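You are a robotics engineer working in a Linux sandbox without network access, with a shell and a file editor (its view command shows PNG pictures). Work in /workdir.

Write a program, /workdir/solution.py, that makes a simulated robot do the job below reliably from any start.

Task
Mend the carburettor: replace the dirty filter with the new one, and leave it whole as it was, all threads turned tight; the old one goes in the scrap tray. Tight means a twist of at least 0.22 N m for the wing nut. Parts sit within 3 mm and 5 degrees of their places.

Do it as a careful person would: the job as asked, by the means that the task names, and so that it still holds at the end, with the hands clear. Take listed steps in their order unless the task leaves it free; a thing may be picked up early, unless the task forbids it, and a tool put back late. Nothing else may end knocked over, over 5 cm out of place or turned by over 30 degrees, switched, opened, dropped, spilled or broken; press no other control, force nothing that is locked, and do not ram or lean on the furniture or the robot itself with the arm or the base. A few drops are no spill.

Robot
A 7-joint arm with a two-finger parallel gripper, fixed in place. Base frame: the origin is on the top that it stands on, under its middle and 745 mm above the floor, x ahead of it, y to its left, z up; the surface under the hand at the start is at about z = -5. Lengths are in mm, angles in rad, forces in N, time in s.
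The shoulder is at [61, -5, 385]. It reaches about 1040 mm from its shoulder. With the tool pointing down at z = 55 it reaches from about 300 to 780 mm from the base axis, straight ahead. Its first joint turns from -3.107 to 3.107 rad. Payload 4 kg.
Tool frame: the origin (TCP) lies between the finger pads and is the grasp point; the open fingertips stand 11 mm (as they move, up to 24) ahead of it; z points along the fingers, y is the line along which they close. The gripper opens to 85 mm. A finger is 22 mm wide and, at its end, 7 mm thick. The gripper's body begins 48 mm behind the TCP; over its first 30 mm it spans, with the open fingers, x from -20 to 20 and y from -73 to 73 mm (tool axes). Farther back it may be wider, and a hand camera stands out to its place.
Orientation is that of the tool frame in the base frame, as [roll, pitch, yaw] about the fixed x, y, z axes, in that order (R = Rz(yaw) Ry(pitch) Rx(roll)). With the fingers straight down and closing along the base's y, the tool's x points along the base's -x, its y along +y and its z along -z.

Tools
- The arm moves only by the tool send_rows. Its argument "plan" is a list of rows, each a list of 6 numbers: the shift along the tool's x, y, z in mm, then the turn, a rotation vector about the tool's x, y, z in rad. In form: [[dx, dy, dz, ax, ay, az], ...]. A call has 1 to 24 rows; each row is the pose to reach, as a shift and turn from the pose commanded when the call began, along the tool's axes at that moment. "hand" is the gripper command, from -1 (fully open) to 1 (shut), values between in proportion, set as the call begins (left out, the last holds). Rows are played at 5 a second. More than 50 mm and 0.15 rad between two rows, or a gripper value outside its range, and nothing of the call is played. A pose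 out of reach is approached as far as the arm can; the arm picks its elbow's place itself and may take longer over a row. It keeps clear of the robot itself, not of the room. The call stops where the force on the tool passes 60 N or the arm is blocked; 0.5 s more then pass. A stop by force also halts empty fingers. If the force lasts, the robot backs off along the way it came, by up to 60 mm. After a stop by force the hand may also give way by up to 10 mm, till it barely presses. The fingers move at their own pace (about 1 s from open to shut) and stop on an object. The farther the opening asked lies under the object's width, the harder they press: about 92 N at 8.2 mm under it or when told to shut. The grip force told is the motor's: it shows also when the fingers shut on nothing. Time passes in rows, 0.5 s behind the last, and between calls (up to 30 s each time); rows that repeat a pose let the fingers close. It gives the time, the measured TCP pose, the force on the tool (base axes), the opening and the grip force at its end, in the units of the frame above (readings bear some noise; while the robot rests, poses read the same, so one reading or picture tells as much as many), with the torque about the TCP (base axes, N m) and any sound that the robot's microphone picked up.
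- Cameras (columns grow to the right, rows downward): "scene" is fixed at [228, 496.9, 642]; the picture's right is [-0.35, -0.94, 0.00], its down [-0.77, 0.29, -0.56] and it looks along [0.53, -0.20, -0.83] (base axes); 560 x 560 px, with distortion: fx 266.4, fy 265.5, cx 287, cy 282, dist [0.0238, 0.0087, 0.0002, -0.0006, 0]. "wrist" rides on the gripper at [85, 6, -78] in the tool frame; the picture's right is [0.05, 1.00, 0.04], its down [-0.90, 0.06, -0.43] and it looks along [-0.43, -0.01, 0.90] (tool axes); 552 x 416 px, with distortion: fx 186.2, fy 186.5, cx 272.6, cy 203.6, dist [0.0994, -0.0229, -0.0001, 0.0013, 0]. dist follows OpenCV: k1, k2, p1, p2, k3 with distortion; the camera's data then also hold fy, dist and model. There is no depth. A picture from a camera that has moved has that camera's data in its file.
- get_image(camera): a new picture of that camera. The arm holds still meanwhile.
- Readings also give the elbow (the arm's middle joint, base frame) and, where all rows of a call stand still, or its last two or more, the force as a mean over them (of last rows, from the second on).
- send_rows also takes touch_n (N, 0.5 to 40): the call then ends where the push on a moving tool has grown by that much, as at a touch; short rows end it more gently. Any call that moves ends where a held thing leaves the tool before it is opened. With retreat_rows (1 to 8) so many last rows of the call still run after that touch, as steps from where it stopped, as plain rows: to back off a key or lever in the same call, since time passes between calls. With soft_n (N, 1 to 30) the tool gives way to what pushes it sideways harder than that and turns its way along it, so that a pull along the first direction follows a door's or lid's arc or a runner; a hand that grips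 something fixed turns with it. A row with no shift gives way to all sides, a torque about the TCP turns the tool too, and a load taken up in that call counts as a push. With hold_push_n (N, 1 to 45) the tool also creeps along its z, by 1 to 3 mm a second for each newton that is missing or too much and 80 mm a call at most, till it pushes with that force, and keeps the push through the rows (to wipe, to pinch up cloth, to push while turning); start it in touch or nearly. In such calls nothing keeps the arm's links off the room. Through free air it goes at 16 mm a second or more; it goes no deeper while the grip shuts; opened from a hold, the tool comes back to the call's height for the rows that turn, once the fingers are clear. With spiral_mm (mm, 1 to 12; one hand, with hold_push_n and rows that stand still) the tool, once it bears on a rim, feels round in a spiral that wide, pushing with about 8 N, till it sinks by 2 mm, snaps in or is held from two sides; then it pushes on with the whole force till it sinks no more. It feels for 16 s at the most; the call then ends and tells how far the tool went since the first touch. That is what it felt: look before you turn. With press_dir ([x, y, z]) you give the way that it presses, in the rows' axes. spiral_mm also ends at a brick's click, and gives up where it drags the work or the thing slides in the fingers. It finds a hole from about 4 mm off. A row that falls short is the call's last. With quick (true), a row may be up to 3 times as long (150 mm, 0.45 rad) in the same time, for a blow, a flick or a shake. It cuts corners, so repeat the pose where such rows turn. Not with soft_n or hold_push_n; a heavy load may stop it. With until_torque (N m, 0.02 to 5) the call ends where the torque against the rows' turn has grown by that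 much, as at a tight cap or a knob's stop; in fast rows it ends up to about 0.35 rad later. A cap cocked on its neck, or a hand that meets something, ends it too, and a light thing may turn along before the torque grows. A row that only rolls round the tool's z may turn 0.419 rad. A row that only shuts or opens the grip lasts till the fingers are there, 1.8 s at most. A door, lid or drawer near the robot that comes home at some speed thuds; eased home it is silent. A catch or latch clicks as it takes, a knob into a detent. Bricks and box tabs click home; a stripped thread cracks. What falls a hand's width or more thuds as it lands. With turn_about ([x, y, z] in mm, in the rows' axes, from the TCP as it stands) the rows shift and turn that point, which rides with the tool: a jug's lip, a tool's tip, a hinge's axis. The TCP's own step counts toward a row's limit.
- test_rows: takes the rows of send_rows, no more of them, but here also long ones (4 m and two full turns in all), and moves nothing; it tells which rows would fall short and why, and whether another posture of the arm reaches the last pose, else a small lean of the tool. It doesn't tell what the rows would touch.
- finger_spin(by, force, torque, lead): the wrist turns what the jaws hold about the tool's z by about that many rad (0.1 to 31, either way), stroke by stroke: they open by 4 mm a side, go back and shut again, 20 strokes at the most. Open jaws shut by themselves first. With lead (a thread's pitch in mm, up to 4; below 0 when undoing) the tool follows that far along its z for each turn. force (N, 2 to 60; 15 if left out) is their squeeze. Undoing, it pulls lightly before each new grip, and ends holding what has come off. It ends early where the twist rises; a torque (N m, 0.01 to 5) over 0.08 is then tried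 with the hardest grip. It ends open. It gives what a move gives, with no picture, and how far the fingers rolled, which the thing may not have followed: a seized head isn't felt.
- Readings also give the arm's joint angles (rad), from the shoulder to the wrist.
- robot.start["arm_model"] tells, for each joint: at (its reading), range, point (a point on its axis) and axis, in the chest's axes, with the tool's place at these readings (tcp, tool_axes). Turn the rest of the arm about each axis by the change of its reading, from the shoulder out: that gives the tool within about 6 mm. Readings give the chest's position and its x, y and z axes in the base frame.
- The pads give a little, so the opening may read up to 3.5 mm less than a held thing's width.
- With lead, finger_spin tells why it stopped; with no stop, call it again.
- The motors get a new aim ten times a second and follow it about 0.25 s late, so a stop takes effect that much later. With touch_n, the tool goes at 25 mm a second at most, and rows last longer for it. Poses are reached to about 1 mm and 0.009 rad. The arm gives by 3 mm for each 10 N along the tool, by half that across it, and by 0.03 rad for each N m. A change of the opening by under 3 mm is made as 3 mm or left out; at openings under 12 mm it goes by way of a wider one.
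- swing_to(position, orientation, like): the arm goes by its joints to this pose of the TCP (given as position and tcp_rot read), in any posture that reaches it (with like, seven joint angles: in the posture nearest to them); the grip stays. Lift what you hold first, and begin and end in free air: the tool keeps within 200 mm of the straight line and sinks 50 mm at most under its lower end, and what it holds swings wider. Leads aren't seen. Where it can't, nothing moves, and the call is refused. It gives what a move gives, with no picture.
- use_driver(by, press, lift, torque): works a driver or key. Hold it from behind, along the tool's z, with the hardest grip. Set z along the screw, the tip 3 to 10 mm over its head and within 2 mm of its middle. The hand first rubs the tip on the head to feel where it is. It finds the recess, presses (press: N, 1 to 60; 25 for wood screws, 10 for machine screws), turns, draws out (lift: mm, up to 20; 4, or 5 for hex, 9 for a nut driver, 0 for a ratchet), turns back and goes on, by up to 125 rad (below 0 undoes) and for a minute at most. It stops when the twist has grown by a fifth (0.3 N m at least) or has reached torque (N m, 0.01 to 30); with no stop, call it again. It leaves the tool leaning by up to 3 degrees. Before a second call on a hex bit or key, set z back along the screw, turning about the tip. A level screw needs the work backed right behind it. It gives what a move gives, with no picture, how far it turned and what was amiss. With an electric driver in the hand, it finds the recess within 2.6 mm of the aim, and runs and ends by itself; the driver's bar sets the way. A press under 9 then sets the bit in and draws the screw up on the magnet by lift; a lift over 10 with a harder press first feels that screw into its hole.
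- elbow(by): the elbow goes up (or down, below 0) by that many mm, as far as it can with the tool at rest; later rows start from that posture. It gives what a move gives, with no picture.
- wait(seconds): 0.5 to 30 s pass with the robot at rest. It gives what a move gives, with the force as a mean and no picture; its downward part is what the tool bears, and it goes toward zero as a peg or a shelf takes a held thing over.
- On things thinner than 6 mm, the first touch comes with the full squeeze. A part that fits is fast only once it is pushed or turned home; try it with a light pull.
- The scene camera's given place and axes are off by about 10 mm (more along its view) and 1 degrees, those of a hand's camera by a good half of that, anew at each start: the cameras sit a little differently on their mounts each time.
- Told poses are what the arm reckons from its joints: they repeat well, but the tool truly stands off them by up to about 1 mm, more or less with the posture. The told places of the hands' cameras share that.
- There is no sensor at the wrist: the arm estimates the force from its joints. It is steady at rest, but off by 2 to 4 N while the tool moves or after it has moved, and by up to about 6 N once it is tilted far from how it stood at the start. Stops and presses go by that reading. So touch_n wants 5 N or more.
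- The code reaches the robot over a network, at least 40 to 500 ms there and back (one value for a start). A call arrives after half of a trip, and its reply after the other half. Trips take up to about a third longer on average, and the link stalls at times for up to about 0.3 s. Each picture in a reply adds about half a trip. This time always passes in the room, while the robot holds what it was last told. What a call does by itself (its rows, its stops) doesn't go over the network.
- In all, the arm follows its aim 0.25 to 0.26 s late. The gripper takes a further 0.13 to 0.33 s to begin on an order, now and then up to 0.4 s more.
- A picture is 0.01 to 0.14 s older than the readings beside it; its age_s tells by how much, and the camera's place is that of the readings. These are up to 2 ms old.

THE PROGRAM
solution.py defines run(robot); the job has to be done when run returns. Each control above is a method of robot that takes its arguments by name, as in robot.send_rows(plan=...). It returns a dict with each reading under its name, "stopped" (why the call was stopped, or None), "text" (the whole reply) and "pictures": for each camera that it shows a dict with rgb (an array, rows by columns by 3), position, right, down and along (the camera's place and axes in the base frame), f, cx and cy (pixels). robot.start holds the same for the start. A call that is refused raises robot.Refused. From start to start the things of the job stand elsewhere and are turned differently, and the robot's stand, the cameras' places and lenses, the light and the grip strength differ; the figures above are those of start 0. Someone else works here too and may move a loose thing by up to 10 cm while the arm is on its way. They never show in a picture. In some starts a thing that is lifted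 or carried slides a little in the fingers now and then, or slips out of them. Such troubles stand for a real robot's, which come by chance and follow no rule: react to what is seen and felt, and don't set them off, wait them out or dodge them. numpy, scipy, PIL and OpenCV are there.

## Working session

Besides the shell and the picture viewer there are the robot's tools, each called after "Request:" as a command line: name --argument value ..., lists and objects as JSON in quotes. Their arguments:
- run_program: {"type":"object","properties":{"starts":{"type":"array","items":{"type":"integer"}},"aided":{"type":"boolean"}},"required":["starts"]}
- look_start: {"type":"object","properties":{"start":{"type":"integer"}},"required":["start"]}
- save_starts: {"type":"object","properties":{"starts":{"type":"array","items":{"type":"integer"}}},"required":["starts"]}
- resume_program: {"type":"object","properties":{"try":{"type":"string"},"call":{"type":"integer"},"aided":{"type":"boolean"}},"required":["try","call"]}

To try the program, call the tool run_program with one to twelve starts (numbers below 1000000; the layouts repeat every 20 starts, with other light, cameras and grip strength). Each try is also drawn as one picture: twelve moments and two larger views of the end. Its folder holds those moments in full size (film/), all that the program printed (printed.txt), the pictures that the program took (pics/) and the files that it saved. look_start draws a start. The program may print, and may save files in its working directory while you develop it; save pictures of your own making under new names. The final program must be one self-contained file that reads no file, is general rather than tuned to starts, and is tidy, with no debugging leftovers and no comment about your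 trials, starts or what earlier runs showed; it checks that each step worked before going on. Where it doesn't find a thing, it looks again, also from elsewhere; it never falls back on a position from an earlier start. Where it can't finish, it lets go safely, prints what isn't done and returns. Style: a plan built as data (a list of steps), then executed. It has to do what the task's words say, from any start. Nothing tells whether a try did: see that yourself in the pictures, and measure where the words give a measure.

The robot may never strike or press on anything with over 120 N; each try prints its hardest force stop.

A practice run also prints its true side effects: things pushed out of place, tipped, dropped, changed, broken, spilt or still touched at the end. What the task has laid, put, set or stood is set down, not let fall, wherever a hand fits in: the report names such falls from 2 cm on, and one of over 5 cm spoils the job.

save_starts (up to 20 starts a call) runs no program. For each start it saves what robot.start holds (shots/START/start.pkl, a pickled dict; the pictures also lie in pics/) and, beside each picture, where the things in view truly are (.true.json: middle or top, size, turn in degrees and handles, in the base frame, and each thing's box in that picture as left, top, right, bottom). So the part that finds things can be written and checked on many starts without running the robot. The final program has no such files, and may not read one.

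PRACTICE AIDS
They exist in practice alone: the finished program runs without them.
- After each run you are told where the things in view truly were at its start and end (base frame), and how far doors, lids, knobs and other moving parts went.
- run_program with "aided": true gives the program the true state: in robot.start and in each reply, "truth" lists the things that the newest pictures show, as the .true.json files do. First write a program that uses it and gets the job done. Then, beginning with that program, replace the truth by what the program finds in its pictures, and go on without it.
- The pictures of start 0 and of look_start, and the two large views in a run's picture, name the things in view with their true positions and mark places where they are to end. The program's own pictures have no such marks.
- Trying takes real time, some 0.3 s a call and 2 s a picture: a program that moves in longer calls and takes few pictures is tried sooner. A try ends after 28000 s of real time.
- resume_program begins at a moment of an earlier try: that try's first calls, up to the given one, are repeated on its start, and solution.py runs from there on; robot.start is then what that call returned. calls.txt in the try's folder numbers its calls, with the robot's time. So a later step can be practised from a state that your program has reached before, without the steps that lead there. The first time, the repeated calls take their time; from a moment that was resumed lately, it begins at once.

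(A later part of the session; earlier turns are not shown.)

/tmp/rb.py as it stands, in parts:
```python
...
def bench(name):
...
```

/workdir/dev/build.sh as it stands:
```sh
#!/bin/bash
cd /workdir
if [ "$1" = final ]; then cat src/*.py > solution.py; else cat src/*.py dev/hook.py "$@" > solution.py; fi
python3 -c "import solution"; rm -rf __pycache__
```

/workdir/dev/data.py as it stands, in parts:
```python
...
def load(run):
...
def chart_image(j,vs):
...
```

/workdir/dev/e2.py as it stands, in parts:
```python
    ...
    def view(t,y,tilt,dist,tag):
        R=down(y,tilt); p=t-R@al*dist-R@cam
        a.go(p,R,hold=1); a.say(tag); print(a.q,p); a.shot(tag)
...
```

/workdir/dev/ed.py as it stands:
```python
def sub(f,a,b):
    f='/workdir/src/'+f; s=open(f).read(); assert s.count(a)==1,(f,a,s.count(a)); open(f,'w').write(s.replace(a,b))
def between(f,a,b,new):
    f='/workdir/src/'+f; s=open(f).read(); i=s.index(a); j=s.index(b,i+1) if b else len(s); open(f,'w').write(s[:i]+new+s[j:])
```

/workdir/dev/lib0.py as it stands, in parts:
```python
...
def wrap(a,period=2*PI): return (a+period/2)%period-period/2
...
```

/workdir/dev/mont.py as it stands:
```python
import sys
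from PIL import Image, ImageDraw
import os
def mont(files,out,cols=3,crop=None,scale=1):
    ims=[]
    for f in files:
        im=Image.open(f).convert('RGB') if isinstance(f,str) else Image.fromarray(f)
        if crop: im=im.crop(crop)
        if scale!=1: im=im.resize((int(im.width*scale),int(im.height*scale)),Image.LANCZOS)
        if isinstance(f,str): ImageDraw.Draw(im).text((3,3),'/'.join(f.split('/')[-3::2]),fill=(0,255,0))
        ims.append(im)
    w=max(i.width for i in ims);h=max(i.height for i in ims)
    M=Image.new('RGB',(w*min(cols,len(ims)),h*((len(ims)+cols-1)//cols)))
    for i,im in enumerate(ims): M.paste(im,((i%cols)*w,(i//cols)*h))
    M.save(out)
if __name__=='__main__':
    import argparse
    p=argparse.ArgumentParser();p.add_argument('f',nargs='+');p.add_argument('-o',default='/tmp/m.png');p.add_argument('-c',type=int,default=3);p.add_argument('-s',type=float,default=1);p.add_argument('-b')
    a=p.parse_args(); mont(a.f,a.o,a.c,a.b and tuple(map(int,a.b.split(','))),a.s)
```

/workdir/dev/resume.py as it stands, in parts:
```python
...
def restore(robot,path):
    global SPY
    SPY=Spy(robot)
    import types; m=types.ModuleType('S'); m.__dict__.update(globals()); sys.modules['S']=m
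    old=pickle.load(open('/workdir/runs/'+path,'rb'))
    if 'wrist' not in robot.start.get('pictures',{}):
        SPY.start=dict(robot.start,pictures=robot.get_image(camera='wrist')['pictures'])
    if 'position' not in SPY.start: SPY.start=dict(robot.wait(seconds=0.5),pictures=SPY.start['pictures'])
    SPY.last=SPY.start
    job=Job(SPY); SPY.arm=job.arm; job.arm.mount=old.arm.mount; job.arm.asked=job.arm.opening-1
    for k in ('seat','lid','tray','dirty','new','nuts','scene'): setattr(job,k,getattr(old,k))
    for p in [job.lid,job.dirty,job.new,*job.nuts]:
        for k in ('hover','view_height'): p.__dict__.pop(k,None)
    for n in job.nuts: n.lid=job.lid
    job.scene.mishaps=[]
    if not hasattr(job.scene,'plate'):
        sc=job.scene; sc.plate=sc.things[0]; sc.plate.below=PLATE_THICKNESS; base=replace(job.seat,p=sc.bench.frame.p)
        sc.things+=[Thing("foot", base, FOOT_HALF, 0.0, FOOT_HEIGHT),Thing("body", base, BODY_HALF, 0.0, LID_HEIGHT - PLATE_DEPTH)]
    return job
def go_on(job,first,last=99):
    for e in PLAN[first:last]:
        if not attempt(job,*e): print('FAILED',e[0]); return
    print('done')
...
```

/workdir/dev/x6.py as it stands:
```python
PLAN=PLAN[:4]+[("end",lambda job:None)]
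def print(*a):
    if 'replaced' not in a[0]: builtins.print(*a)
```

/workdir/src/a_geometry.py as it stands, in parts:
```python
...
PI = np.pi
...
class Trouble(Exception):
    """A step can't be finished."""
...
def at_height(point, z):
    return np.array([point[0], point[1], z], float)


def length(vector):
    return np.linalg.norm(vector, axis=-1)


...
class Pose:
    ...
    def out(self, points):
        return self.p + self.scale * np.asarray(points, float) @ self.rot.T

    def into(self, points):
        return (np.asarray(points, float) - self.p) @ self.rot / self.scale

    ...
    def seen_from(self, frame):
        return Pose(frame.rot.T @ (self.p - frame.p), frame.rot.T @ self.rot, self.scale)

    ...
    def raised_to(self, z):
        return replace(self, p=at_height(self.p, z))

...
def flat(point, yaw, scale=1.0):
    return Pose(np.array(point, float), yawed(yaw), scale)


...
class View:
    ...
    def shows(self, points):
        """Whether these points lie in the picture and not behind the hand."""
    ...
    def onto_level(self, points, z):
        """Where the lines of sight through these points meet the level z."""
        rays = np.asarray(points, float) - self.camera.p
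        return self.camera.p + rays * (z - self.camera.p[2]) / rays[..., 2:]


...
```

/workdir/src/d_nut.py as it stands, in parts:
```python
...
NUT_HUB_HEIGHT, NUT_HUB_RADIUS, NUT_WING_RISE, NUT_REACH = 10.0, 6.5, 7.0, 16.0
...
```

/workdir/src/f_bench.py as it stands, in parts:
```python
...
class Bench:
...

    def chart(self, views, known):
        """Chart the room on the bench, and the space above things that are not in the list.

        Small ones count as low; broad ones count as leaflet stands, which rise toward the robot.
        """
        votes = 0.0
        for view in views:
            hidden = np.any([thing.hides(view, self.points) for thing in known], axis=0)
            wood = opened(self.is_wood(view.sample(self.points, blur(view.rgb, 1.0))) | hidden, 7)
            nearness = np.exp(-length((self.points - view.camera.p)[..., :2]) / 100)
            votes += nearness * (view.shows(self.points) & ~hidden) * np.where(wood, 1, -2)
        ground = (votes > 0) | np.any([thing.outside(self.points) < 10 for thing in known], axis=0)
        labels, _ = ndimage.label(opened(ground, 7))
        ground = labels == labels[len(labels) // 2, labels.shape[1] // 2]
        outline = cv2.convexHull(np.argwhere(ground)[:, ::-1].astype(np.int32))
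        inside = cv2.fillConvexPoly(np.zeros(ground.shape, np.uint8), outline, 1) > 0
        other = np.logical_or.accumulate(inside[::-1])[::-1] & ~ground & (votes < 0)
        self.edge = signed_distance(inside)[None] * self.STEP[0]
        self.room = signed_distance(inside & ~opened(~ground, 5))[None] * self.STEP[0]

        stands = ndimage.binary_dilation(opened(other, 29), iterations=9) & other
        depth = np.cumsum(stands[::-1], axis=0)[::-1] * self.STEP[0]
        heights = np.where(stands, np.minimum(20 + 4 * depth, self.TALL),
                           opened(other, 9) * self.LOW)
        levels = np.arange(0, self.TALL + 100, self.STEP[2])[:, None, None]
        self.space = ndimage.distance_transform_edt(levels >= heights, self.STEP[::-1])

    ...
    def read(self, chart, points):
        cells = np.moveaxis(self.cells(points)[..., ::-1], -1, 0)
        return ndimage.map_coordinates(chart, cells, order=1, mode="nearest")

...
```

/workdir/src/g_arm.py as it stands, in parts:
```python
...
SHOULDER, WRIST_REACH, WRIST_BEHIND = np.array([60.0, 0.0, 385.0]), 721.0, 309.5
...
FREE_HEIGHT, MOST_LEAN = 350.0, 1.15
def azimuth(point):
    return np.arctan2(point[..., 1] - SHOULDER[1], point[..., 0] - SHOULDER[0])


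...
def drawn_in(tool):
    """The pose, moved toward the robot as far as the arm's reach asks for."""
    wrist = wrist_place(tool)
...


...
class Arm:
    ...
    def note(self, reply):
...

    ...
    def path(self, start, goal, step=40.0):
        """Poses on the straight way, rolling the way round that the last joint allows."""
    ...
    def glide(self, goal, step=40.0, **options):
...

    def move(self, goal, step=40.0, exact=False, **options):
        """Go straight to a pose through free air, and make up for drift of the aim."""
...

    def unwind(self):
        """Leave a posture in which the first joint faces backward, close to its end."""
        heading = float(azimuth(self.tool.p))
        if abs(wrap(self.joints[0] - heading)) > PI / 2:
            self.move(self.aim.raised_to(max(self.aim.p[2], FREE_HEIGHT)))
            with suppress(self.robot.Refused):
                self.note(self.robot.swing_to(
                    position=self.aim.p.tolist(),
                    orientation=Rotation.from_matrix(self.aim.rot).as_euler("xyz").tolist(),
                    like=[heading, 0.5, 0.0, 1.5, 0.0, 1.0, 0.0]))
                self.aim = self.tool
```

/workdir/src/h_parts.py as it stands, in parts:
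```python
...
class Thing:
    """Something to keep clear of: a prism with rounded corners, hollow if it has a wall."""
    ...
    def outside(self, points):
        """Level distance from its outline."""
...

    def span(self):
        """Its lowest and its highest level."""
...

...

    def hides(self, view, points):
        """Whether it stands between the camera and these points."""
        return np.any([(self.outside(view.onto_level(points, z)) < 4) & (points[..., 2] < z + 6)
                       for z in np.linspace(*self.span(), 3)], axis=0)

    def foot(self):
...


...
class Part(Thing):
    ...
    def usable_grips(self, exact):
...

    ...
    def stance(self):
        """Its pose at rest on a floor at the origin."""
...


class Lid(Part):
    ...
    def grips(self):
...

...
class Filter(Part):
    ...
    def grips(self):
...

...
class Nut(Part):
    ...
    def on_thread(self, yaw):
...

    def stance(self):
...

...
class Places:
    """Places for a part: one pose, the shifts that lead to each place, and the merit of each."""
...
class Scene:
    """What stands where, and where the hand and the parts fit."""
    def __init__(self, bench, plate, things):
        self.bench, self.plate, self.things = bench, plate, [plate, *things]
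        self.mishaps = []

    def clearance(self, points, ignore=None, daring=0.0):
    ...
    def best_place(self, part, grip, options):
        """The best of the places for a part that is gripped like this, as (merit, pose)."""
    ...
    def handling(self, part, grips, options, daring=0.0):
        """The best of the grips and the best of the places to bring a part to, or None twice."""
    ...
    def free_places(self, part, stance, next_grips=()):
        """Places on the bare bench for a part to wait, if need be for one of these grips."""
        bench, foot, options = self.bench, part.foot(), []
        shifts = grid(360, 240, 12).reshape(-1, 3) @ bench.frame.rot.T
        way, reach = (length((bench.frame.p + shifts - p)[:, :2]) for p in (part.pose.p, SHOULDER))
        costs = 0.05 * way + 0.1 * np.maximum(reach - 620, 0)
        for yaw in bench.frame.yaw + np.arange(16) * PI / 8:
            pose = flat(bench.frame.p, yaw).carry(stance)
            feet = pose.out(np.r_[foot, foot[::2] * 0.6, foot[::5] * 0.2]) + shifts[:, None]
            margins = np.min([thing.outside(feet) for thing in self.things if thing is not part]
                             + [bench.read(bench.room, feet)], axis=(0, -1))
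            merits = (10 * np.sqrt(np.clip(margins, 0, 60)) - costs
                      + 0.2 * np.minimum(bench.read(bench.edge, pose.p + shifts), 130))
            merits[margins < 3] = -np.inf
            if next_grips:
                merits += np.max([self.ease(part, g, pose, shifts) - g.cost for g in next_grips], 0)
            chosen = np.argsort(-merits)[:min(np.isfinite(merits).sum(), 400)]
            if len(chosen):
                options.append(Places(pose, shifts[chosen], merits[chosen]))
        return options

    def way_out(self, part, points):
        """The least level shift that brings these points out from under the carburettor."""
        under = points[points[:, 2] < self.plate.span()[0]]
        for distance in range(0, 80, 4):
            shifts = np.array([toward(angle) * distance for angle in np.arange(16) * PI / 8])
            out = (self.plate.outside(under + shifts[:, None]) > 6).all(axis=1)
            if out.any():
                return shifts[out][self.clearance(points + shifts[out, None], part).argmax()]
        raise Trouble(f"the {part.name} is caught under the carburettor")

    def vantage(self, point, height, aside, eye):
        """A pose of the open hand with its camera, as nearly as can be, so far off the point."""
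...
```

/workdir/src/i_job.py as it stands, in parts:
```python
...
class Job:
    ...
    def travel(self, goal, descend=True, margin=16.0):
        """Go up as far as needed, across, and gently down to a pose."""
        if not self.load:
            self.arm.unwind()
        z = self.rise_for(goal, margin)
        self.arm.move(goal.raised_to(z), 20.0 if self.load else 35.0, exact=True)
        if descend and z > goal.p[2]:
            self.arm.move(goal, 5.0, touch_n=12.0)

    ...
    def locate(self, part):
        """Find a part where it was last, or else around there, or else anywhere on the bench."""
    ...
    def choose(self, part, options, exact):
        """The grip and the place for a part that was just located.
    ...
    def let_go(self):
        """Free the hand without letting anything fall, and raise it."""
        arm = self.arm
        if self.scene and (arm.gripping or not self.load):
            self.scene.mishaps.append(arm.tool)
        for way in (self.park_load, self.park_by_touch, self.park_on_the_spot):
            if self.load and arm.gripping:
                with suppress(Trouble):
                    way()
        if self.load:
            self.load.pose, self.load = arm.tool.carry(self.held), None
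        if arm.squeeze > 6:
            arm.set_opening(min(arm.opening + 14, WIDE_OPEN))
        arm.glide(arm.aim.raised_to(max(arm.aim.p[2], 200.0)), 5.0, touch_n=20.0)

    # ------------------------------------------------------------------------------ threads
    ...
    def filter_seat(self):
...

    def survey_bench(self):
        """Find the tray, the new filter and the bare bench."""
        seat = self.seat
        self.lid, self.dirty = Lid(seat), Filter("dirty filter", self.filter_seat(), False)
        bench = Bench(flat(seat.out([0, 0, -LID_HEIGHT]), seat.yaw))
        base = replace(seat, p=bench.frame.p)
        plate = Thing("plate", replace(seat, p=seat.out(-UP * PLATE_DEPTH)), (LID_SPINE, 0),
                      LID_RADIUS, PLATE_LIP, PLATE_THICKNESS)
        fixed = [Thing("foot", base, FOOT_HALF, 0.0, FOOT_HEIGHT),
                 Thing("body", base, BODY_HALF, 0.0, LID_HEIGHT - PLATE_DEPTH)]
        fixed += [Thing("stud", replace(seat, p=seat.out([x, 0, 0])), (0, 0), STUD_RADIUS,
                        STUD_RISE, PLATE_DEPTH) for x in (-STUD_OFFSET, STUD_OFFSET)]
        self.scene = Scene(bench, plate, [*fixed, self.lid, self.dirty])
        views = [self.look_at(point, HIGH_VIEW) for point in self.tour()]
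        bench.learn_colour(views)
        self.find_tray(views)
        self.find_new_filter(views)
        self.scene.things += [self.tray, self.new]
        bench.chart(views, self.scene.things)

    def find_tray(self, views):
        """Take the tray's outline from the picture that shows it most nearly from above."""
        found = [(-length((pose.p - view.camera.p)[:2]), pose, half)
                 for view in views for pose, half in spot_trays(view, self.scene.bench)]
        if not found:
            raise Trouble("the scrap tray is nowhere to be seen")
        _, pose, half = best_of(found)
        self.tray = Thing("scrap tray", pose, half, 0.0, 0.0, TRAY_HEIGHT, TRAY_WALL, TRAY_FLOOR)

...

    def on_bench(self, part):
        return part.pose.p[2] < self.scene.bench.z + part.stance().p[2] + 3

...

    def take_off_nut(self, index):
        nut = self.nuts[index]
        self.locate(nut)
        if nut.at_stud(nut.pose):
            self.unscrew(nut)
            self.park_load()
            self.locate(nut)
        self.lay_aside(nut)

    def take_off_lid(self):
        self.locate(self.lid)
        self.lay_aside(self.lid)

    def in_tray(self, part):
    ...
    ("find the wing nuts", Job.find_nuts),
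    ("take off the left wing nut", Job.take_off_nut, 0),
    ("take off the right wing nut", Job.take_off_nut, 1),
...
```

```bash
cd /workdir; cat > /tmp/p7.py <<'E'
import sys; sys.path.insert(0,'/workdir/dev')
from data import *
def margin(sc,part,goal):
    f=goal.out(part.foot()); return min([t.outside(f).min() for t in sc.things if t is not part]+[sc.bench.read(sc.bench.room,f).min()])
def lidplace(j): return j.scene.handling(j.lid,j.lid.grips(),j.scene.free_places(j.lid,j.lid.stance()))
for i,f in enumerate(sorted(glob.glob('/tmp/jobs/*'))):
  if i%2==int(sys.argv[1]) and (f[-7]!='0' or f[-7:-4]>'011'):
    s=f[-7:-4]
    j=pickle.load(open(f,'rb')); sc=j.scene; B=sc.bench
    for k in range(6):
        g,goal=lidplace(j)
        if not g: break
        s+=' (%d %d m%d c%d)'%(*B.frame.into(goal.p)[:2],margin(sc,j.lid,goal),g.cost)
        sc.things.append(Thing('r',goal,j.lid.half,j.lid.radius-25,0,8))
    print(s,flush=True)
E
(python3 /tmp/p7.py 0 & python3 /tmp/p7.py 1; wait) | sort
```

```text
012 (324 -83 m22 c0) (108 -132 m3 c0) (107 131 m10 c0) (-83 -120 m3 c12)
013 (-24 131 m10 c14)
014 (180 96 m19 c0) (-60 132 m11 c0) (132 -83 m6 c12) (336 108 m5 c12)
015 (179 107 m18 c12) (60 -131 m11 c12) (-47 132 m10 c0)
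016 (132 -107 m7 c12) (360 -96 m4 c0) (120 132 m8 c6)
017 (167 84 m19 c0) (108 -120 m19 c12) (-48 131 m6 c0) (-48 -131 m3 c12)
018 (132 120 m19 c0) (-120 132 m11 c0) (360 -96 m11 c0) (312 108 m16 c12)
019 (252 -83 m24 c0) (-120 -120 m6 c0) (60 -132 m20 c6) (-288 -120 m5 c0)
135 (168 120 m22 c12) (-48 132 m11 c0) (36 -132 m3 c12) (336 108 m4 c36)
200 (12 -143 m16 c12) (-312 -131 m13 c0) (180 -59 m5 c0) (-83 132 m15 c0) (360 -95 m6 c0) (107 143 m3 c6)
201 (216 84 m44 c6) (-155 -132 m8 c0) (-60 132 m12 c0) (11 -144 m7 c12) (300 -60 m3 c6) (-288 144 m4 c0)
202 (360 -60 m18 c6) (-35 132 m11 c18) (336 96 m7 c24)
203 (-120 -131 m11 c0) (144 120 m25 c6) (336 -48 m23 c6) (36 -144 m10 c12) (-60 132 m14 c0) (-312 143 m5 c0)
204 (263 -83 m20 c0) (-119 144 m4 c6) (-288 143 m4 c6) (359 0 m7 c18)
205 (264 -48 m21 c0) (-60 132 m9 c0) (360 83 m30 c24)
206 (311 -35 m21 c24)
207 (-300 -132 m20 c0) (144 108 m25 c0) (-72 144 m4 c0) (312 120 m14 c18)
208 (311 -23 m47 c0) (-167 -131 m15 c0) (167 -84 m6 c0) (-23 131 m11 c0) (-347 -167 m4 c0) (311 120 m20 c18)
209 (132 120 m18 c0) (359 -84 m9 c0) (119 -108 m3 c12) (323 120 m4 c18)
210 (287 -83 m6 c0) (-156 -131 m7 c0) (23 -131 m11 c12) (-347 -167 m8 c0) (347 95 m13 c18) (107 132 m5 c6)
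211 (335 83 m24 c6) (120 131 m9 c0)
```

```bash
cd /workdir; python3 - <<'E'
import sys; sys.path.insert(0,'dev')
from ed import *
sub('h_parts.py',"        self.mishaps = []\n","        self.mishaps, self.reserved = [], []\n")
sub('h_parts.py','''            margins = np.min([thing.outside(feet) for thing in self.things if thing is not part]
                             + [bench.read(bench.room, feet)], axis=(0, -1))
''','''            margins = np.min([thing.outside(feet) for thing in others]
                             + [bench.read(bench.room, feet)], axis=(0, -1))
''')
sub('h_parts.py','''        bench, foot, options = self.bench, part.foot(), []
''','''        bench, foot, options = self.bench, part.foot(), []
        others = [thing for thing in self.things + self.reserved if thing.name != part.name]
''')
sub('i_job.py','''        """Find the tray, the new filter and the bare bench."""''','''        """Find the tray, the new filter, the bare bench and a place on it for the lid."""''')
sub('i_job.py','''        bench.chart(views, self.scene.things)
''','''        bench.chart(views, self.scene.things)
        self.reserve_place_for_lid()

    def reserve_place_for_lid(self):
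        scene, lid = self.scene, self.lid
        _, place = scene.handling(lid, lid.grips(), scene.free_places(lid, lid.stance()))
        if place is None:
            raise Trouble("the bench has no room for the lid")
        scene.reserved = [Lid(place)]
''')
between('i_job.py','    def on_bench(self, part):','    def take_off_nut','''    def is_aside(self, part):
        """Whether a part lies on the bench, and not in a place that is kept free."""
        return (part.pose.p[2] < self.scene.bench.z + part.stance().p[2] + 3
                and all(place.outside(part.pose.out(part.foot())).min() > 0
                        for place in self.scene.reserved))

    def lay_aside(self, part):
        """Bring a loose part that was just located to a free place, unless it is in one."""
        if not self.is_aside(part):
            places = self.scene.free_places(part, part.stance())
            self.transfer(part, *self.choose(part, places, False))
        if not self.is_aside(part):
            raise Trouble(f"the {part.name} doesn't lie in a free place on the bench")

''')
sub('i_job.py','''        self.locate(self.lid)
        self.lay_aside(self.lid)
''','''        self.scene.reserved = []
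        self.locate(self.lid)
        self.lay_aside(self.lid)
''')
E
grep -n on_bench src/*.py
cat > dev/mc.py <<'E'
import sys,time; sys.path.insert(0,'/workdir/dev')
from data import *
F=sorted(glob.glob('/tmp/jobs/*')); J=[pickle.load(open(f,'rb')) for f in F]
SH=SHOULDER.copy()
def margin(sc,part,goal):
    f=goal.out(part.foot()); return min([t.outside(f).min() for t in sc.things if t is not part]+[sc.bench.read(sc.bench.room,f).min()])
def make(seed):
    rng=np.random.default_rng(seed)
    while True:
        a,b,c=rng.integers(len(F),size=3); j=pickle.load(open(F[a],'rb')); sc=j.scene; fr=sc.bench.frame; sc.reserved=[]
        j.nuts[0].name,j.nuts[1].name='left','right'
        rel=J[b].new.pose.seen_from(J[b].scene.bench.frame)
        j.new.pose=flat(at_height(fr.out(rel.p+rng.normal(0,12,3)),j.new.pose.p[2]),rng.uniform(0,PI),j.new.pose.scale)
        if margin(sc,j.new,j.new.pose)>12: break
    SHOULDER[:2]=fr.out(J[c].scene.bench.frame.into(SH)+rng.normal(0,8,3))[:2]
    j.tag='%s %s %s'%(F[a][-7:-4],F[b][-7:-4],F[c][-7:-4]); return j
EYE=np.array([85,6,-78.])
def play(j):
    sc=j.scene; log=[]
    def transfer(part,grip,goal,snug=False):
        part.pose=goal; sc.vantage(goal.p,part.view_height,0.0,EYE)
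        if not snug and part is not j.dirty: log.append('%s(%d %d m%d e%d c%d)'%(part.name,*sc.bench.frame.into(goal.p)[:2],margin(sc,part,goal),sc.bench.read(sc.bench.edge,goal.out(part.foot())).min(),grip.cost))
    j.transfer=transfer; j.locate=lambda part:sc.vantage(part.pose.p,part.view_height,0.0,EYE); j.look_at_tray=lambda:sc.vantage(j.tray.pose.p,300,0.0,EYE)
    step='reserve'
    try:
        j.reserve_place_for_lid(); step='nuts'
        for n in j.nuts:
            g=next(n.grips()); _,goal=sc.best_place(n,g,sc.free_places(n,n.stance()))
            if goal is None: raise Trouble('no room')
            transfer(n,g,goal)
        for step in ('take_off_lid','scrap_dirty_filter','fit_new_filter','put_on_lid'): getattr(j,step)()
        step='nuts back'
        for n in j.nuts:
            n.run_out=7; tip=n.on_thread(azimuth(n.stud)+PI/2); j.choose(n,[Places(tip)],True); n.pose=tip
        return 'ok '+' '.join(log)
    except Trouble as e: return 'FAIL %s: %s '%(step,e)+' '.join(log)
if __name__=='__main__':
    for seed in eval(sys.argv[1]):
        j=make(seed); print(seed,j.tag,play(j),flush=True)
E
export OMP_NUM_THREADS=1 OPENBLAS_NUM_THREADS=1; time (timeout 550 python3 dev/mc.py 'range(0,200,2)' > /tmp/mc0.txt & timeout 550 python3 dev/mc.py 'range(1,200,2)' > /tmp/mc1.txt; wait); cat /tmp/mc[01].txt | wc -l; grep -h FAIL /tmp/mc[01].txt; head -3 /tmp/mc0.txt
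```

```text
140
30 005 009 204 FAIL reserve: the bench has no room for the lid 
96 206 203 206 FAIL nuts: no room 
126 210 202 206 FAIL nuts back: the hand has no room or reach for the right left(-335 -144 m65 e71 c0) right(47 -144 m55 e166 c0) lid(-156 -131 m7 e170 c0)
35 005 012 206 FAIL nuts: no room left(-168 95 m3 e87 c0)
0 207 200 017 ok left(156 -84 m56 e138 c0) right(144 108 m65 e80 c0) lid(-300 -132 m20 e26 c0)
2 206 010 005 ok left(-47 143 m43 e43 c0) right(35 131 m51 e55 c0) lid(311 -47 m13 e31 c6)
4 203 210 208 ok left(168 -83 m56 e130 c0) right(324 -83 m59 e108 c0) lid(-120 -131 m11 e63 c0)
real	9m10.055s
user	18m6.990s
sys	0m5.043s
```

```bash
cd /workdir; cat > dev/mcshow.py <<'E'
import sys; sys.path.insert(0,'/workdir/dev')
from mc import *
from surveys import SV
V={'%03d'%int(n[9:]):v[1] for n,v in SV.items()}; ims=[]
for seed in map(int,sys.argv[1:]):
    j=make(seed); print(seed,play(j),'dist %d'%length((j.seat.p-SHOULDER)[:2]),[int(length((n.stud-SHOULDER)[:2])) for n in j.nuts]); B=j.scene.bench
    j.scene.things+=j.scene.reserved
    im=chart_image(j,V[j.tag[:3]]); m=cv2.resize((length((B.points-SHOULDER)[...,:2])<712).astype(np.uint8),None,fx=2,fy=2)[::-1].copy()
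    cv2.drawContours(im,cv2.findContours(m,cv2.RETR_LIST,1)[0],-1,(255,0,0),1); ims.append(im[90:390])
mont(ims,'/tmp/m.png',2)
print(sorted(int(length((j.seat.p-SH)[:2])) for j in J))
E
python3 dev/mcshow.py 30 96 126 35
```

```text
30 FAIL reserve: the bench has no room for the lid  dist 625 [605, 651]
96 FAIL nuts: no room  dist 664 [639, 692]
126 FAIL nuts back: the hand has no room or reach for the right left(-335 -144 m65 e71 c0) right(47 -144 m55 e166 c0) lid(-156 -131 m7 e170 c0) dist 690 [666, 717]
35 FAIL nuts: no room left(-168 95 m3 e87 c0) dist 673 [649, 702]
[481, 481, 519, 521, 536, 536, 536, 539, 541, 548, 567, 567, 567, 572, 572, 576, 582, 583, 589, 591, 591, 598, 599, 599, 600, 600, 617, 633, 633, 668, 668]
```

View /tmp/m.png

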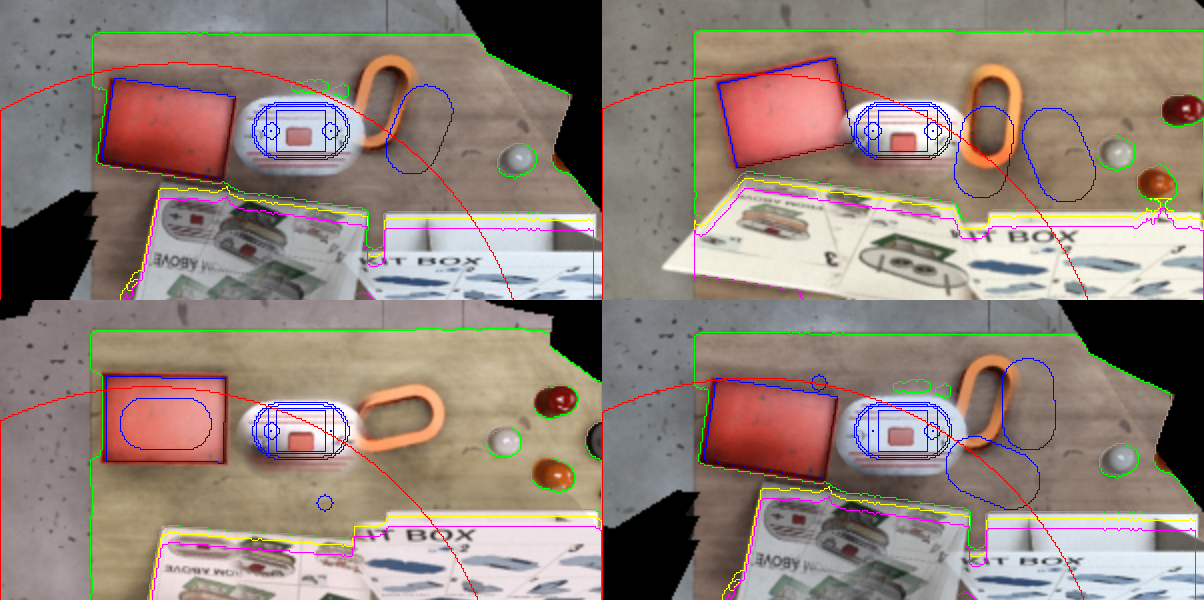

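```bash
cd /workdir; python3 - <<'E'
import sys; sys.path.insert(0,'dev')
from ed import *
sub('i_job.py','''        """Find the tray, the new filter, the bare bench and a place on it for the lid."""''','''        """Find the tray, the new filter and the bare bench."""''')
between('i_job.py','        self.reserve_place_for_lid()\n','    def find_tray','\n')
between('i_job.py','    def is_aside(self, part):','    def lay_aside','''    def make_room(self):
        """Keep places for the lid and the nuts; the new filter gives way if there are no others."""
        scene, parts = self.scene, [self.lid, *self.nuts]
        cleared = Scene(scene.bench, scene.plate, [t for t in scene.things if t is not self.new])
        for plan, order in product((scene, cleared), (parts, parts[::-1])):
            if plan.reserve_places(order):
                scene.reserved = plan.reserved
                if plan is cleared:
                    self.locate(self.new)
                    self.lay_aside(self.new)
                return
        raise Trouble("the bench has no room for the lid and the wing nuts")

    def is_aside(self, part):
        """Whether a part lies on the bench, and not in a place that is kept for another."""
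        return (part.pose.p[2] < self.scene.bench.z + part.stance().p[2] + 3
                and all(place.outside(part.pose.out(part.foot())).min() > 0
                        for place in self.scene.reserved if place.name != part.name))

''')
sub('i_job.py','''    ("take off the left wing nut"''','''    ("make room for the parts", Job.make_room),
    ("take off the left wing nut"''')
sub('h_parts.py','''    def way_out(self, part, points):''','''    def reserve_places(self, parts):
        """Keep a free place for each of these parts in turn; tells whether all have one."""
        self.reserved = []
        for part in parts:
            grips, kept = part.usable_grips(isinstance(part, Nut)), copy(part)
            _, kept.pose = self.handling(part, grips, self.free_places(part, part.stance()))
            if kept.pose is None:
                return False
            self.reserved.append(kept)
        return True

    def way_out(self, part, points):''')
sub('h_parts.py','''    def hides(self, view, points):
        """Whether it stands between the camera and these points."""
        return np.any([(self.outside(view.onto_level(points, z)) < 4) & (points[..., 2] < z + 6)
                       for z in np.linspace(*self.span(), 3)], axis=0)
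''','''    def sight_gap(self, view, points):
        """By how much the lines of sight to these points of the bench pass it by."""
        return np.min([self.outside(view.onto_level(points, z))
                       for z in np.linspace(*self.span(), 3)], axis=0)
''')
sub('f_bench.py','''            hidden = np.any([thing.hides(view, self.points) for thing in known], axis=0)
''','''            gaps = np.min([thing.sight_gap(view, self.points) for thing in known], axis=0)
            hidden, halo = gaps < 4, shiny.sight_gap(view, self.points) < 25
''')
sub('f_bench.py','''            votes += nearness * (view.shows(self.points) & ~hidden) * np.where(wood, 1, -2)
''','''            vote = np.select([hidden, wood, halo], [0, 1, -0.02], -2)
            votes += nearness * view.shows(self.points) * vote
''')
sub('f_bench.py','def chart(self, views, known):','def chart(self, views, known, shiny):')
sub('f_bench.py','''which rise toward the robot.
''','''which rise toward the robot.
        Pale patches in the halo of the shiny thing hardly count.
''')
sub('i_job.py','bench.chart(views, self.scene.things)','bench.chart(views, self.scene.things, self.lid)')
E
sed -i 's/j.reserve_place_for_lid()/j.make_room()/' dev/mc.py
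cat > /tmp/p8.py <<'E'
import sys; sys.path.insert(0,'/workdir/dev')
from surveys import *
ims=[]
for n,(L,sv,_) in SV.items():
    f='/tmp/jobs/%03d.pkl'%int(n[9:]); j=pickle.load(open(f,'rb')); B=j.scene.bench; a=B.room[0]>0; s0=B.space.copy()
    B.chart(sv,[t for t in j.scene.things if t not in j.nuts],j.lid); b=B.room[0]>0
    pickle.dump(j,open(f.replace('jobs','jobs2'),'wb'))
    print(n[9:],(b&~a).sum(),(a&~b).sum(),((s0==0)!=(B.space==0))[10].sum(),end=' | ')
    if (a!=b).sum()>10 or n[9:] in('14','6','206'):
        im=chart_image(j,sv); m=cv2.resize((a!=b)[::-1].astype(np.uint8),None,fx=2,fy=2)>0; im[m]=(255,0,0)
        im=im[120:320,180:420].copy(); cv2.putText(im,n[9:],(3,12),0,0.45,(0,255,255),1); ims.append(im)
mont(ims,'/tmp/m.png',5)
E
mkdir -p /tmp/jobs2; python3 /tmp/p8.py
```

```text
1 2 0 75 | 2 80 279 275 | 4 150 28 95 | 5 122 0 4 | 6 45 6 2 | 7 5 46 49 | 8 0 0 0 | 9 57 0 9 | 10 143 3 3 | 11 23 239 385 | 12 8 0 8 | 13 18 240 238 | 14 20 955 1280 | 15 11 0 58 | 16 161 21 71 | 17 25 242 299 | 18 12 0 0 | 19 182 0 15 | 135 0 0 0 | 200 0 0 0 | 201 1 0 0 | 202 0 0 0 | 203 0 0 0 | 204 0 0 0 | 205 0 0 0 | 206 0 0 0 | 207 0 0 0 | 208 0 0 0 | 209 0 0 0 | 210 0 0 0 | 211 0 0 0 | 
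```

View /tmp/m.png

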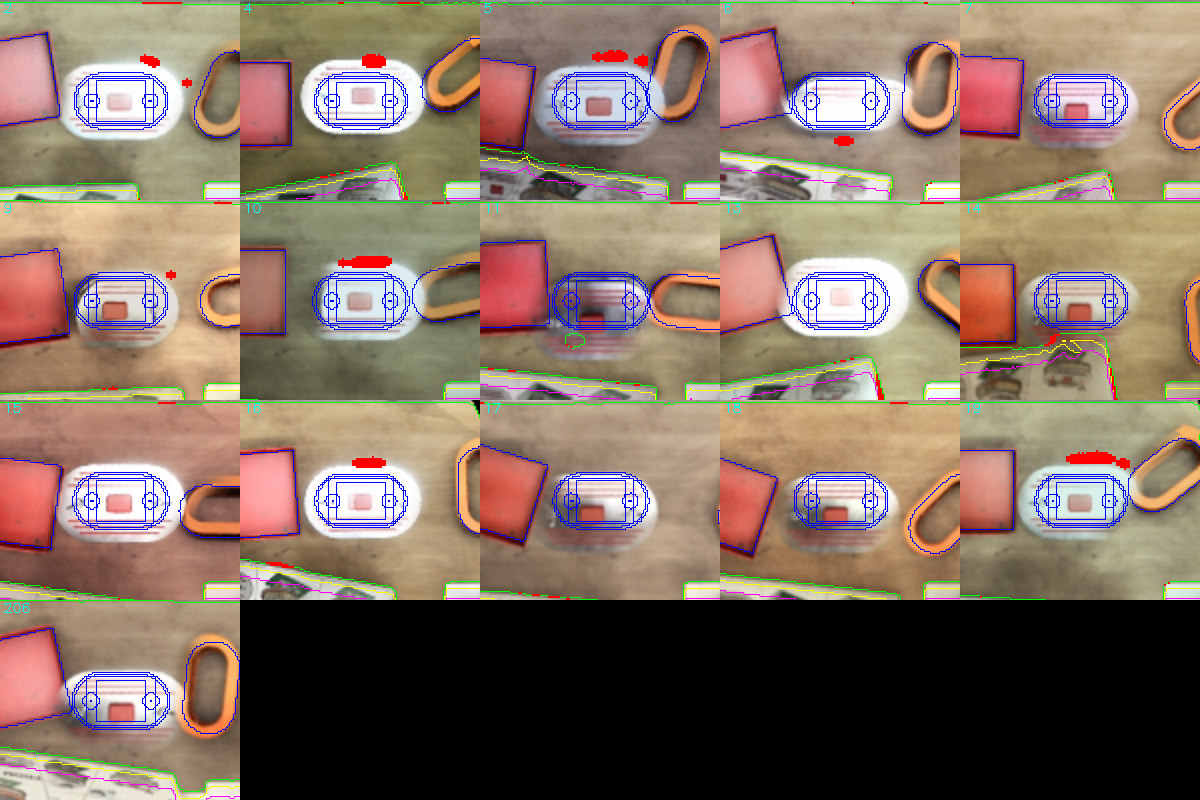

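```bash
cd /workdir; python3 - <<'E'
import sys; sys.path.insert(0,'dev')
from ed import *
sub('h_parts.py','''    def sight_gap(self, view, points):
        """By how much the lines of sight to these points of the bench pass it by."""
        return np.min([self.outside(view.onto_level(points, z))
                       for z in np.linspace(*self.span(), 3)], axis=0)
''','''    def hides(self, view, points):
        """Whether it stands between the camera and these points."""
        return np.any([(self.outside(view.onto_level(points, z)) < 4) & (points[..., 2] < z + 6)
                       for z in np.linspace(*self.span(), 3)], axis=0)
''')
sub('f_bench.py','''            gaps = np.min([thing.sight_gap(view, self.points) for thing in known], axis=0)
            hidden, halo = gaps < 4, shiny.sight_gap(view, self.points) < 25
''','''            hidden = np.any([thing.hides(view, self.points) for thing in known], axis=0)
''')
sub('f_bench.py','''            vote = np.select([hidden, wood, halo], [0, 1, -0.02], -2)
            votes += nearness * view.shows(self.points) * vote
''','''            votes += nearness * (view.shows(self.points) & ~hidden) * np.where(wood, 1, -2)
''')
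sub('f_bench.py','def chart(self, views, known, shiny):','def chart(self, views, known):')
sub('f_bench.py','''        Pale patches in the halo of the shiny thing hardly count.
''','')
sub('i_job.py','bench.chart(views, self.scene.things, self.lid)','bench.chart(views, self.scene.things)')
E
cp /tmp/jobs2/* /tmp/jobs/; export OMP_NUM_THREADS=1 OPENBLAS_NUM_THREADS=1; python3 dev/mc.py '[30,96,126,35,0,2]'
(timeout 1500 python3 dev/mc.py 'range(0,600,2)' > /tmp/mc0.txt 2>&1 & timeout 1500 python3 dev/mc.py 'range(1,600,2)' > /tmp/mc1.txt 2>&1 &) ; grep -h "unwind\|swing" runs/0[2-4]*/trace.txt | cut -c1-200 | head -8; grep -c "unwind" runs/0[2-4]*/trace.txt | grep -v ':0'
```

```text
30 005 009 204 ok left(144 -96 m29 e120 c0) right(-228 132 m30 e51 c0) lid(120 131 m5 e5 c12)
96 206 203 206 ok new filter(-23 131 m4 e4 c24) new filter(-12 131 m4 e4 c24) left(143 -95 m49 e71 c0) right(167 -59 m10 e107 c0) lid(239 59 m62 e70 c18)
126 210 202 206 FAIL reserve: the bench has no room for the lid and the wing nuts 
35 005 012 206 ok new filter(-47 119 m4 e12 c24) left(156 -108 m42 e111 c0) right(156 -59 m15 e158 c0) lid(240 47 m61 e62 c18)
0 207 200 017 ok left(156 -84 m56 e138 c0) right(144 108 m65 e80 c0) lid(-300 -132 m20 e26 c0)
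2 206 010 005 ok left(-47 143 m43 e43 c0) right(35 131 m51 e55 c0) lid(311 -47 m13 e31 c6)
   c290 run_down/swing_back/set_opening t 1386.2 [ 595.4 -175.9  138.8] y-108.4 t0.3 F [-0.9, 0.2, 0.1] Mz 0.01 w 44.0 g 0.1 q7 -1.68 el 649
   c291 run_down/swing_back/roll t 1389.7 [ 595.  -176.3  138.9] y71.9 t0.4 F [-0.5, -0.2, 0.8] Mz 0.03 w 44.0 g 0.0 q7 0.87 el 535
   c293 run_down/swing_back/set_opening t 1397.6 [ 595.3 -175.2  138.3] y-108.0 t0.3 F [-0.2, 0.3, 0.6] Mz -0.01 w 44.0 g 0.0 q7 -1.98 el 624
   c294 run_down/swing_back/roll t 1401.2 [ 595.2 -176.   138.7] y71.9 t0.2 F [0.1, -0.8, 0.0] Mz -0.07 w 44.0 g 0.1 q7 0.83 el 517
   c296 run_down/swing_back/set_opening t 1409.0 [ 595.3 -176.3  137.7] y-108.3 t0.2 F [0.0, -0.6, 0.6] Mz -0.1 w 43.5 g 0.0 q7 -2.07 el 607
   c297 run_down/swing_back/roll t 1412.7 [ 595.3 -175.9  138. ] y71.8 t0.1 F [0.4, 0.6, 0.2] Mz 0.05 w 43.5 g 0.0 q7 0.82 el 514
   c299 run_down/swing_back/set_opening t 1420.5 [ 595.2 -176.4  137. ] y-108.2 t0.2 F [-0.5, 0.4, 0.2] Mz -0.06 w 43.5 g 0.1 q7 -2.10 el 603
   c300 run_down/swing_back/roll t 1424.3 [ 595.3 -175.9  136.8] y72.0 t0.2 F [-0.4, -0.3, 0.1] Mz -0.11 w 43.5 g 0.0 q7 0.82 el 510
runs/022_start12/trace.txt:10
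runs/022_start17/trace.txt:3
runs/024_start20/trace.txt:2
runs/024_start22/trace.txt:2
runs/024_start29/trace.txt:3
runs/025_start37/trace.txt:3
runs/026_start45/trace.txt:2
runs/026_start58/trace.txt:6
```

```bash
cd /workdir; python3 - <<'E'
import sys; sys.path.insert(0,'dev')
from ed import *
between('g_arm.py','    def unwind(self):',None,'''    def twisted(self):
        """Whether the first joint faces backward or the wrist is flipped, so that turns run out."""
        heading = azimuth(self.tool.p)
        offsets = np.array([self.joints[0] - heading, self.joints[6] - self.tool.yaw + heading])
        return np.abs(wrap(offsets)).max() > PI / 2

    def unwind(self):
        """Go up and take the plain posture, with the elbow on top."""
        self.move(self.aim.raised_to(max(self.aim.p[2], FREE_HEIGHT)))
        heading = float(azimuth(self.aim.p))
        with suppress(self.robot.Refused):
            self.note(self.robot.swing_to(
                position=self.aim.p.tolist(),
                orientation=Rotation.from_matrix(self.aim.rot).as_euler("xyz").tolist(),
                like=[heading, 0.5, 0.0, 1.5, 0.0, 1.0, float(wrap(self.aim.yaw - heading))]))
            self.aim = self.tool


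''')
sub('i_job.py','''        if not self.load:
            self.arm.unwind()
''','''        if not self.load and self.arm.twisted():
            self.arm.unwind()
''')
sub('i_job.py','''            arm.unwind()
            score, self.seat''','''            if arm.twisted():
                arm.unwind()
            score, self.seat''')
sub('i_job.py','''        arm.glide(arm.aim.raised_to(max(arm.aim.p[2], 200.0)), 5.0, touch_n=20.0)
''','''        blocked = arm.glide(arm.aim.raised_to(max(arm.aim.p[2], 200.0)), 5.0, touch_n=20.0)
        if self.troubles % 3 == 2 and not blocked:
            arm.unwind()
''')
sub('i_job.py','''        """Free the hand without letting anything fall, and raise it."""''','''        """Free the hand without letting anything fall, and raise it.

        Where troubles repeat, the arm's posture may be at fault, so it is taken anew.
        """''')
E
tail -c 200 /tmp/src_041/g_arm.py | cat -A | tail -4; dev/build.sh dev/x6.py
```

```text
                    like=[heading, 0.5, 0.0, 1.5, 0.0, 1.0, 0.0]))$
                self.aim = self.tool$
$
$
```

Request:
run_program --starts '[130]' --aided true

```text
start 130: the program ran to its end; ended at 83 s after 47 calls; force stops 0; side effects: none; picture: runs/045_start130/film.png
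truly, at the start (base frame, mm): new filter middle [671.0, -323.0, 19.0], turned -76.0 degrees; air cleaner lid middle [646.0, -132.0, 121.0], turned 92.0 degrees; wing nut middle [648.0, -192.0, 127.0], turned -83.0 degrees; wing nut middle [644.0, -73.0, 126.0], turned 92.0 degrees; dirty filter middle [646.0, -132.0, 91.0], turned 92.0 degrees; scrap tray top [656.0, 137.0, 0.0], turned 91.0 degrees; scrap tray middle [656.0, 137.0, 11.0], turned 91.0 degrees
truly, at the end (base frame, mm): new filter middle [671.0, -323.0, 19.0], turned -76.0 degrees; air cleaner lid middle [646.0, -132.0, 121.0], turned 92.0 degrees; wing nut middle [648.0, -192.0, 127.0], turned -83.0 degrees; wing nut middle [644.0, -73.0, 126.0], turned 92.0 degrees; dirty filter middle [646.0, -132.0, 91.0], turned 92.0 degrees; scrap tray top [656.0, 137.0, 0.0], turned 91.0 degrees; carburettor leaflet middle [337.0, -70.0, 129.0], turned 88.0 degrees; scrap tray middle [656.0, 137.0, 11.0], turned 91.0 degrees; white lens middle [634.0, -530.0, 23.0], turned 128.0 degrees; kit box leaflet middle [397.0, -521.0, 129.0], turned -88.0 degrees
truly, parts that move: blue kit box left front ear turns from 90 (shut) to 0 (open) degrees: -0 at the start, -0 to -0 on the way, -0 at the end; blue kit box inner wall turns from 90 (shut) to 0 (open) degrees: 0 at the start, 0 to 0 on the way, 0 at the end; blue kit box wall top turns from 90 (shut) to 0 (open) degrees: -0 at the start, -0 to -0 on the way, -0 at the end; blue kit box front wall turns from 90 (shut) to 0 (open) degrees: -0 at the start, -0 to -0 on the way, -0 at the end; blue kit box left side turns from 90 (shut) to 0 (open) degrees: 0 at the start, 0 to 0 on the way, 0 at the end
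```

```bash
cd /workdir; ls runs/045_start130/job*; sed -i 's/    job.scene.mishaps=\[\]/    job.scene.mishaps=[]; job.scene.reserved=[]/' dev/resume.py; cat > dev/x7.py <<'E'
@guarded
def run(robot):
    job=restore(robot,'045_start130/job_47.pkl'); s=job.seat.scale
    job.nuts[0].run_out=6; job.nuts[0].pose=job.nuts[0].on_thread(0.0)
    job.nuts[1].pose=flat([573,-436,job.scene.bench.z+NUT_HUB_HEIGHT*s],0,s)
    job.new.pose=job.filter_seat(); job.dirty.pose=flat([665,138,42],np.radians(-89),s)
    job.let_go()
    go_on(job,11)
E
dev/build.sh dev/resume.py dev/x7.py
```

```text
runs/045_start130/job_0.pkl
runs/045_start130/job_29.pkl
runs/045_start130/job_42.pkl
runs/045_start130/job_47.pkl
runs/045_start130/job_5.pkl
```

Request:
resume_program --try "041_start130" --call 538 --aided true

```text
start 130: the program ran to its end; ended at 1540 s after 176 calls; force stops 0; side effects: none; picture: runs/046_start130/film.png
truly, at the start (base frame, mm): new filter middle [671.0, -323.0, 19.0], turned -76.0 degrees; air cleaner lid middle [646.0, -132.0, 121.0], turned 92.0 degrees; wing nut middle [648.0, -192.0, 127.0], turned -83.0 degrees; wing nut middle [644.0, -73.0, 126.0], turned 92.0 degrees; dirty filter middle [646.0, -132.0, 91.0], turned 92.0 degrees; scrap tray top [656.0, 137.0, 0.0], turned 91.0 degrees; scrap tray middle [656.0, 137.0, 11.0], turned 91.0 degrees
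truly, at the end (base frame, mm): new filter middle [647.0, -132.0, 91.0], turned 92.0 degrees; air cleaner lid middle [647.0, -133.0, 121.0], turned 92.0 degrees; wing nut middle [648.0, -192.0, 126.0], turned 113.0 degrees; wing nut middle [644.0, -73.0, 126.0], turned 121.0 degrees; dirty filter middle [665.0, 138.0, 22.0], turned -89.0 degrees; scrap tray top [657.0, 137.0, 0.0], turned 91.0 degrees; carburettor leaflet middle [337.0, -70.0, 129.0], turned 88.0 degrees; scrap tray middle [657.0, 137.0, 11.0], turned 91.0 degrees
truly, parts that move: blue kit box left front ear turns from 90 (shut) to 0 (open) degrees: -0 at the start, -0 to -0 on the way, -0 at the end; blue kit box left side turns from 90 (shut) to 0 (open) degrees: 0 at the start, 0 to 0 on the way, 0 at the end; blue kit box inner wall turns from 90 (shut) to 0 (open) degrees: 0 at the start, 0 to 0 on the way, 0 at the end; blue kit box wall top turns from 90 (shut) to 0 (open) degrees: -0 at the start, -0 to -0 on the way, -0 at the end; blue kit box front wall turns from 90 (shut) to 0 (open) degrees: -0 at the start, -0 to -0 on the way, -0 at the end
screw the left wing nut tight: out of reach
done
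```

```bash
cd /workdir; grep -B2 -A1 unwind runs/046_start130/trace.txt | cut -c1-190; cat /tmp/mc[01].txt | wc -l; grep -hv ' ok ' /tmp/mc[01].txt
```

```text
   c1 run/run/let_go t 1098.9 [644.5 -74.1 200.9] y-41.7 t0.4 F [1.4, 1.0, -1.8] Mz 0.02 w 44.3 g 0.0 q7 -3.00 el 456 Q0.43,1.38,1.71,1.27,1.71,-1.75
===== screw the left wing nut tight call 1
   c2 travel/unwind/move t 1100.5 [643.  -74.9 321.9] y-41.3 t0.6 F [-0.3, -0.5, -1.4] Mz -0.12 w 44.3 g 0.0 q7 -3.05 el 490 Q0.36,1.30,1.99,1.10,1.63,-2.05 out of reach, approached as far a
   c3 travel/unwind/move t 1101.4 [641.4 -74.9 339.5] y-41.3 t0.5 F [-0.8, -0.9, -0.5] Mz -0.15 w 44.3 g 0.0 q7 -3.07 el 507 Q0.35,1.26,1.97,1.06,1.67,-2.05 out of reach, approached as far a
!! screw the left wing nut tight: out of reach
   c4 attempt/attempt/let_go t 1102.4 [641.4 -75.  339.8] y-41.3 t0.5 F [-0.6, -1.0, -0.5] Mz -0.13 w 44.3 g 0.0 q7 -3.07 el 507 Q0.35,1.26,1.97,1.06,1.66,-2.05
   c5 travel/unwind/move t 1103.6 [640.1 -75.6 350.4] y-40.8 t1.0 F [0.8, 0.0, -0.2] Mz -0.05 w 44.3 g 0.1 q7 -3.06 el 515 Q0.35,1.24,1.97,1.06,1.67,-2.06
   c6 look_at/travel/unwind t 1117.5 [640.4 -74.8 349.7] y-41.2 t0.5 F [0.4, -1.4, -1.2] Mz -0.02 w 44.3 g 0.0 q7 -0.44 el 701 Q0.04,0.71,0.37,1.03,-0.24,1.43
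   c7 look_at/travel/move t 1119.5 [564.6 -59.6 165.1] y-7.0 t7.4 F [-0.5, 0.0, 0.0] Mz -0.01 w 44.3 g 0.1 q7 0.15 el 711 Q-0.02,0.68,0.15,1.76,-0.18,0.58
95
```

```bash
cd /workdir; python3 - <<'E'
import sys; sys.path.insert(0,'dev')
from ed import *
between('g_arm.py','    def unwind(self):',None,'''    def unwind(self):
        """Go up and take the plain posture, with the elbow on top."""
        goal = drawn_in(self.aim.raised_to(max(self.aim.p[2], FREE_HEIGHT)))
        heading = float(azimuth(goal.p))
        self.glide(goal)
        if self.tool.p[2] < FREE_HEIGHT - 30:
            raise Trouble("the arm doesn't get up into free air")
        with suppress(self.robot.Refused):
            self.note(self.robot.swing_to(
                position=goal.p.tolist(),
                orientation=Rotation.from_matrix(goal.rot).as_euler("xyz").tolist(),
                like=[heading, 0.5, 0.0, 1.5, 0.0, 1.0, float(wrap(goal.yaw - heading))]))
            self.aim = self.tool


''')
E
sleep 500; cat /tmp/mc[01].txt | wc -l; grep -hv ' ok ' /tmp/mc[01].txt; grep -h 'ok new' /tmp/mc[01].txt; pgrep -f mc.py
```

```text
181
126 210 202 206 FAIL reserve: the bench has no room for the lid and the wing nuts 
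96 206 203 206 ok new filter(-23 131 m4 e4 c24) new filter(-12 131 m4 e4 c24) left(143 -95 m49 e71 c0) right(167 -59 m10 e107 c0) lid(239 59 m62 e70 c18)
35 005 012 206 ok new filter(-47 119 m4 e12 c24) left(156 -108 m42 e111 c0) right(156 -59 m15 e158 c0) lid(240 47 m61 e62 c18)
4025
4026
4030
4031
```

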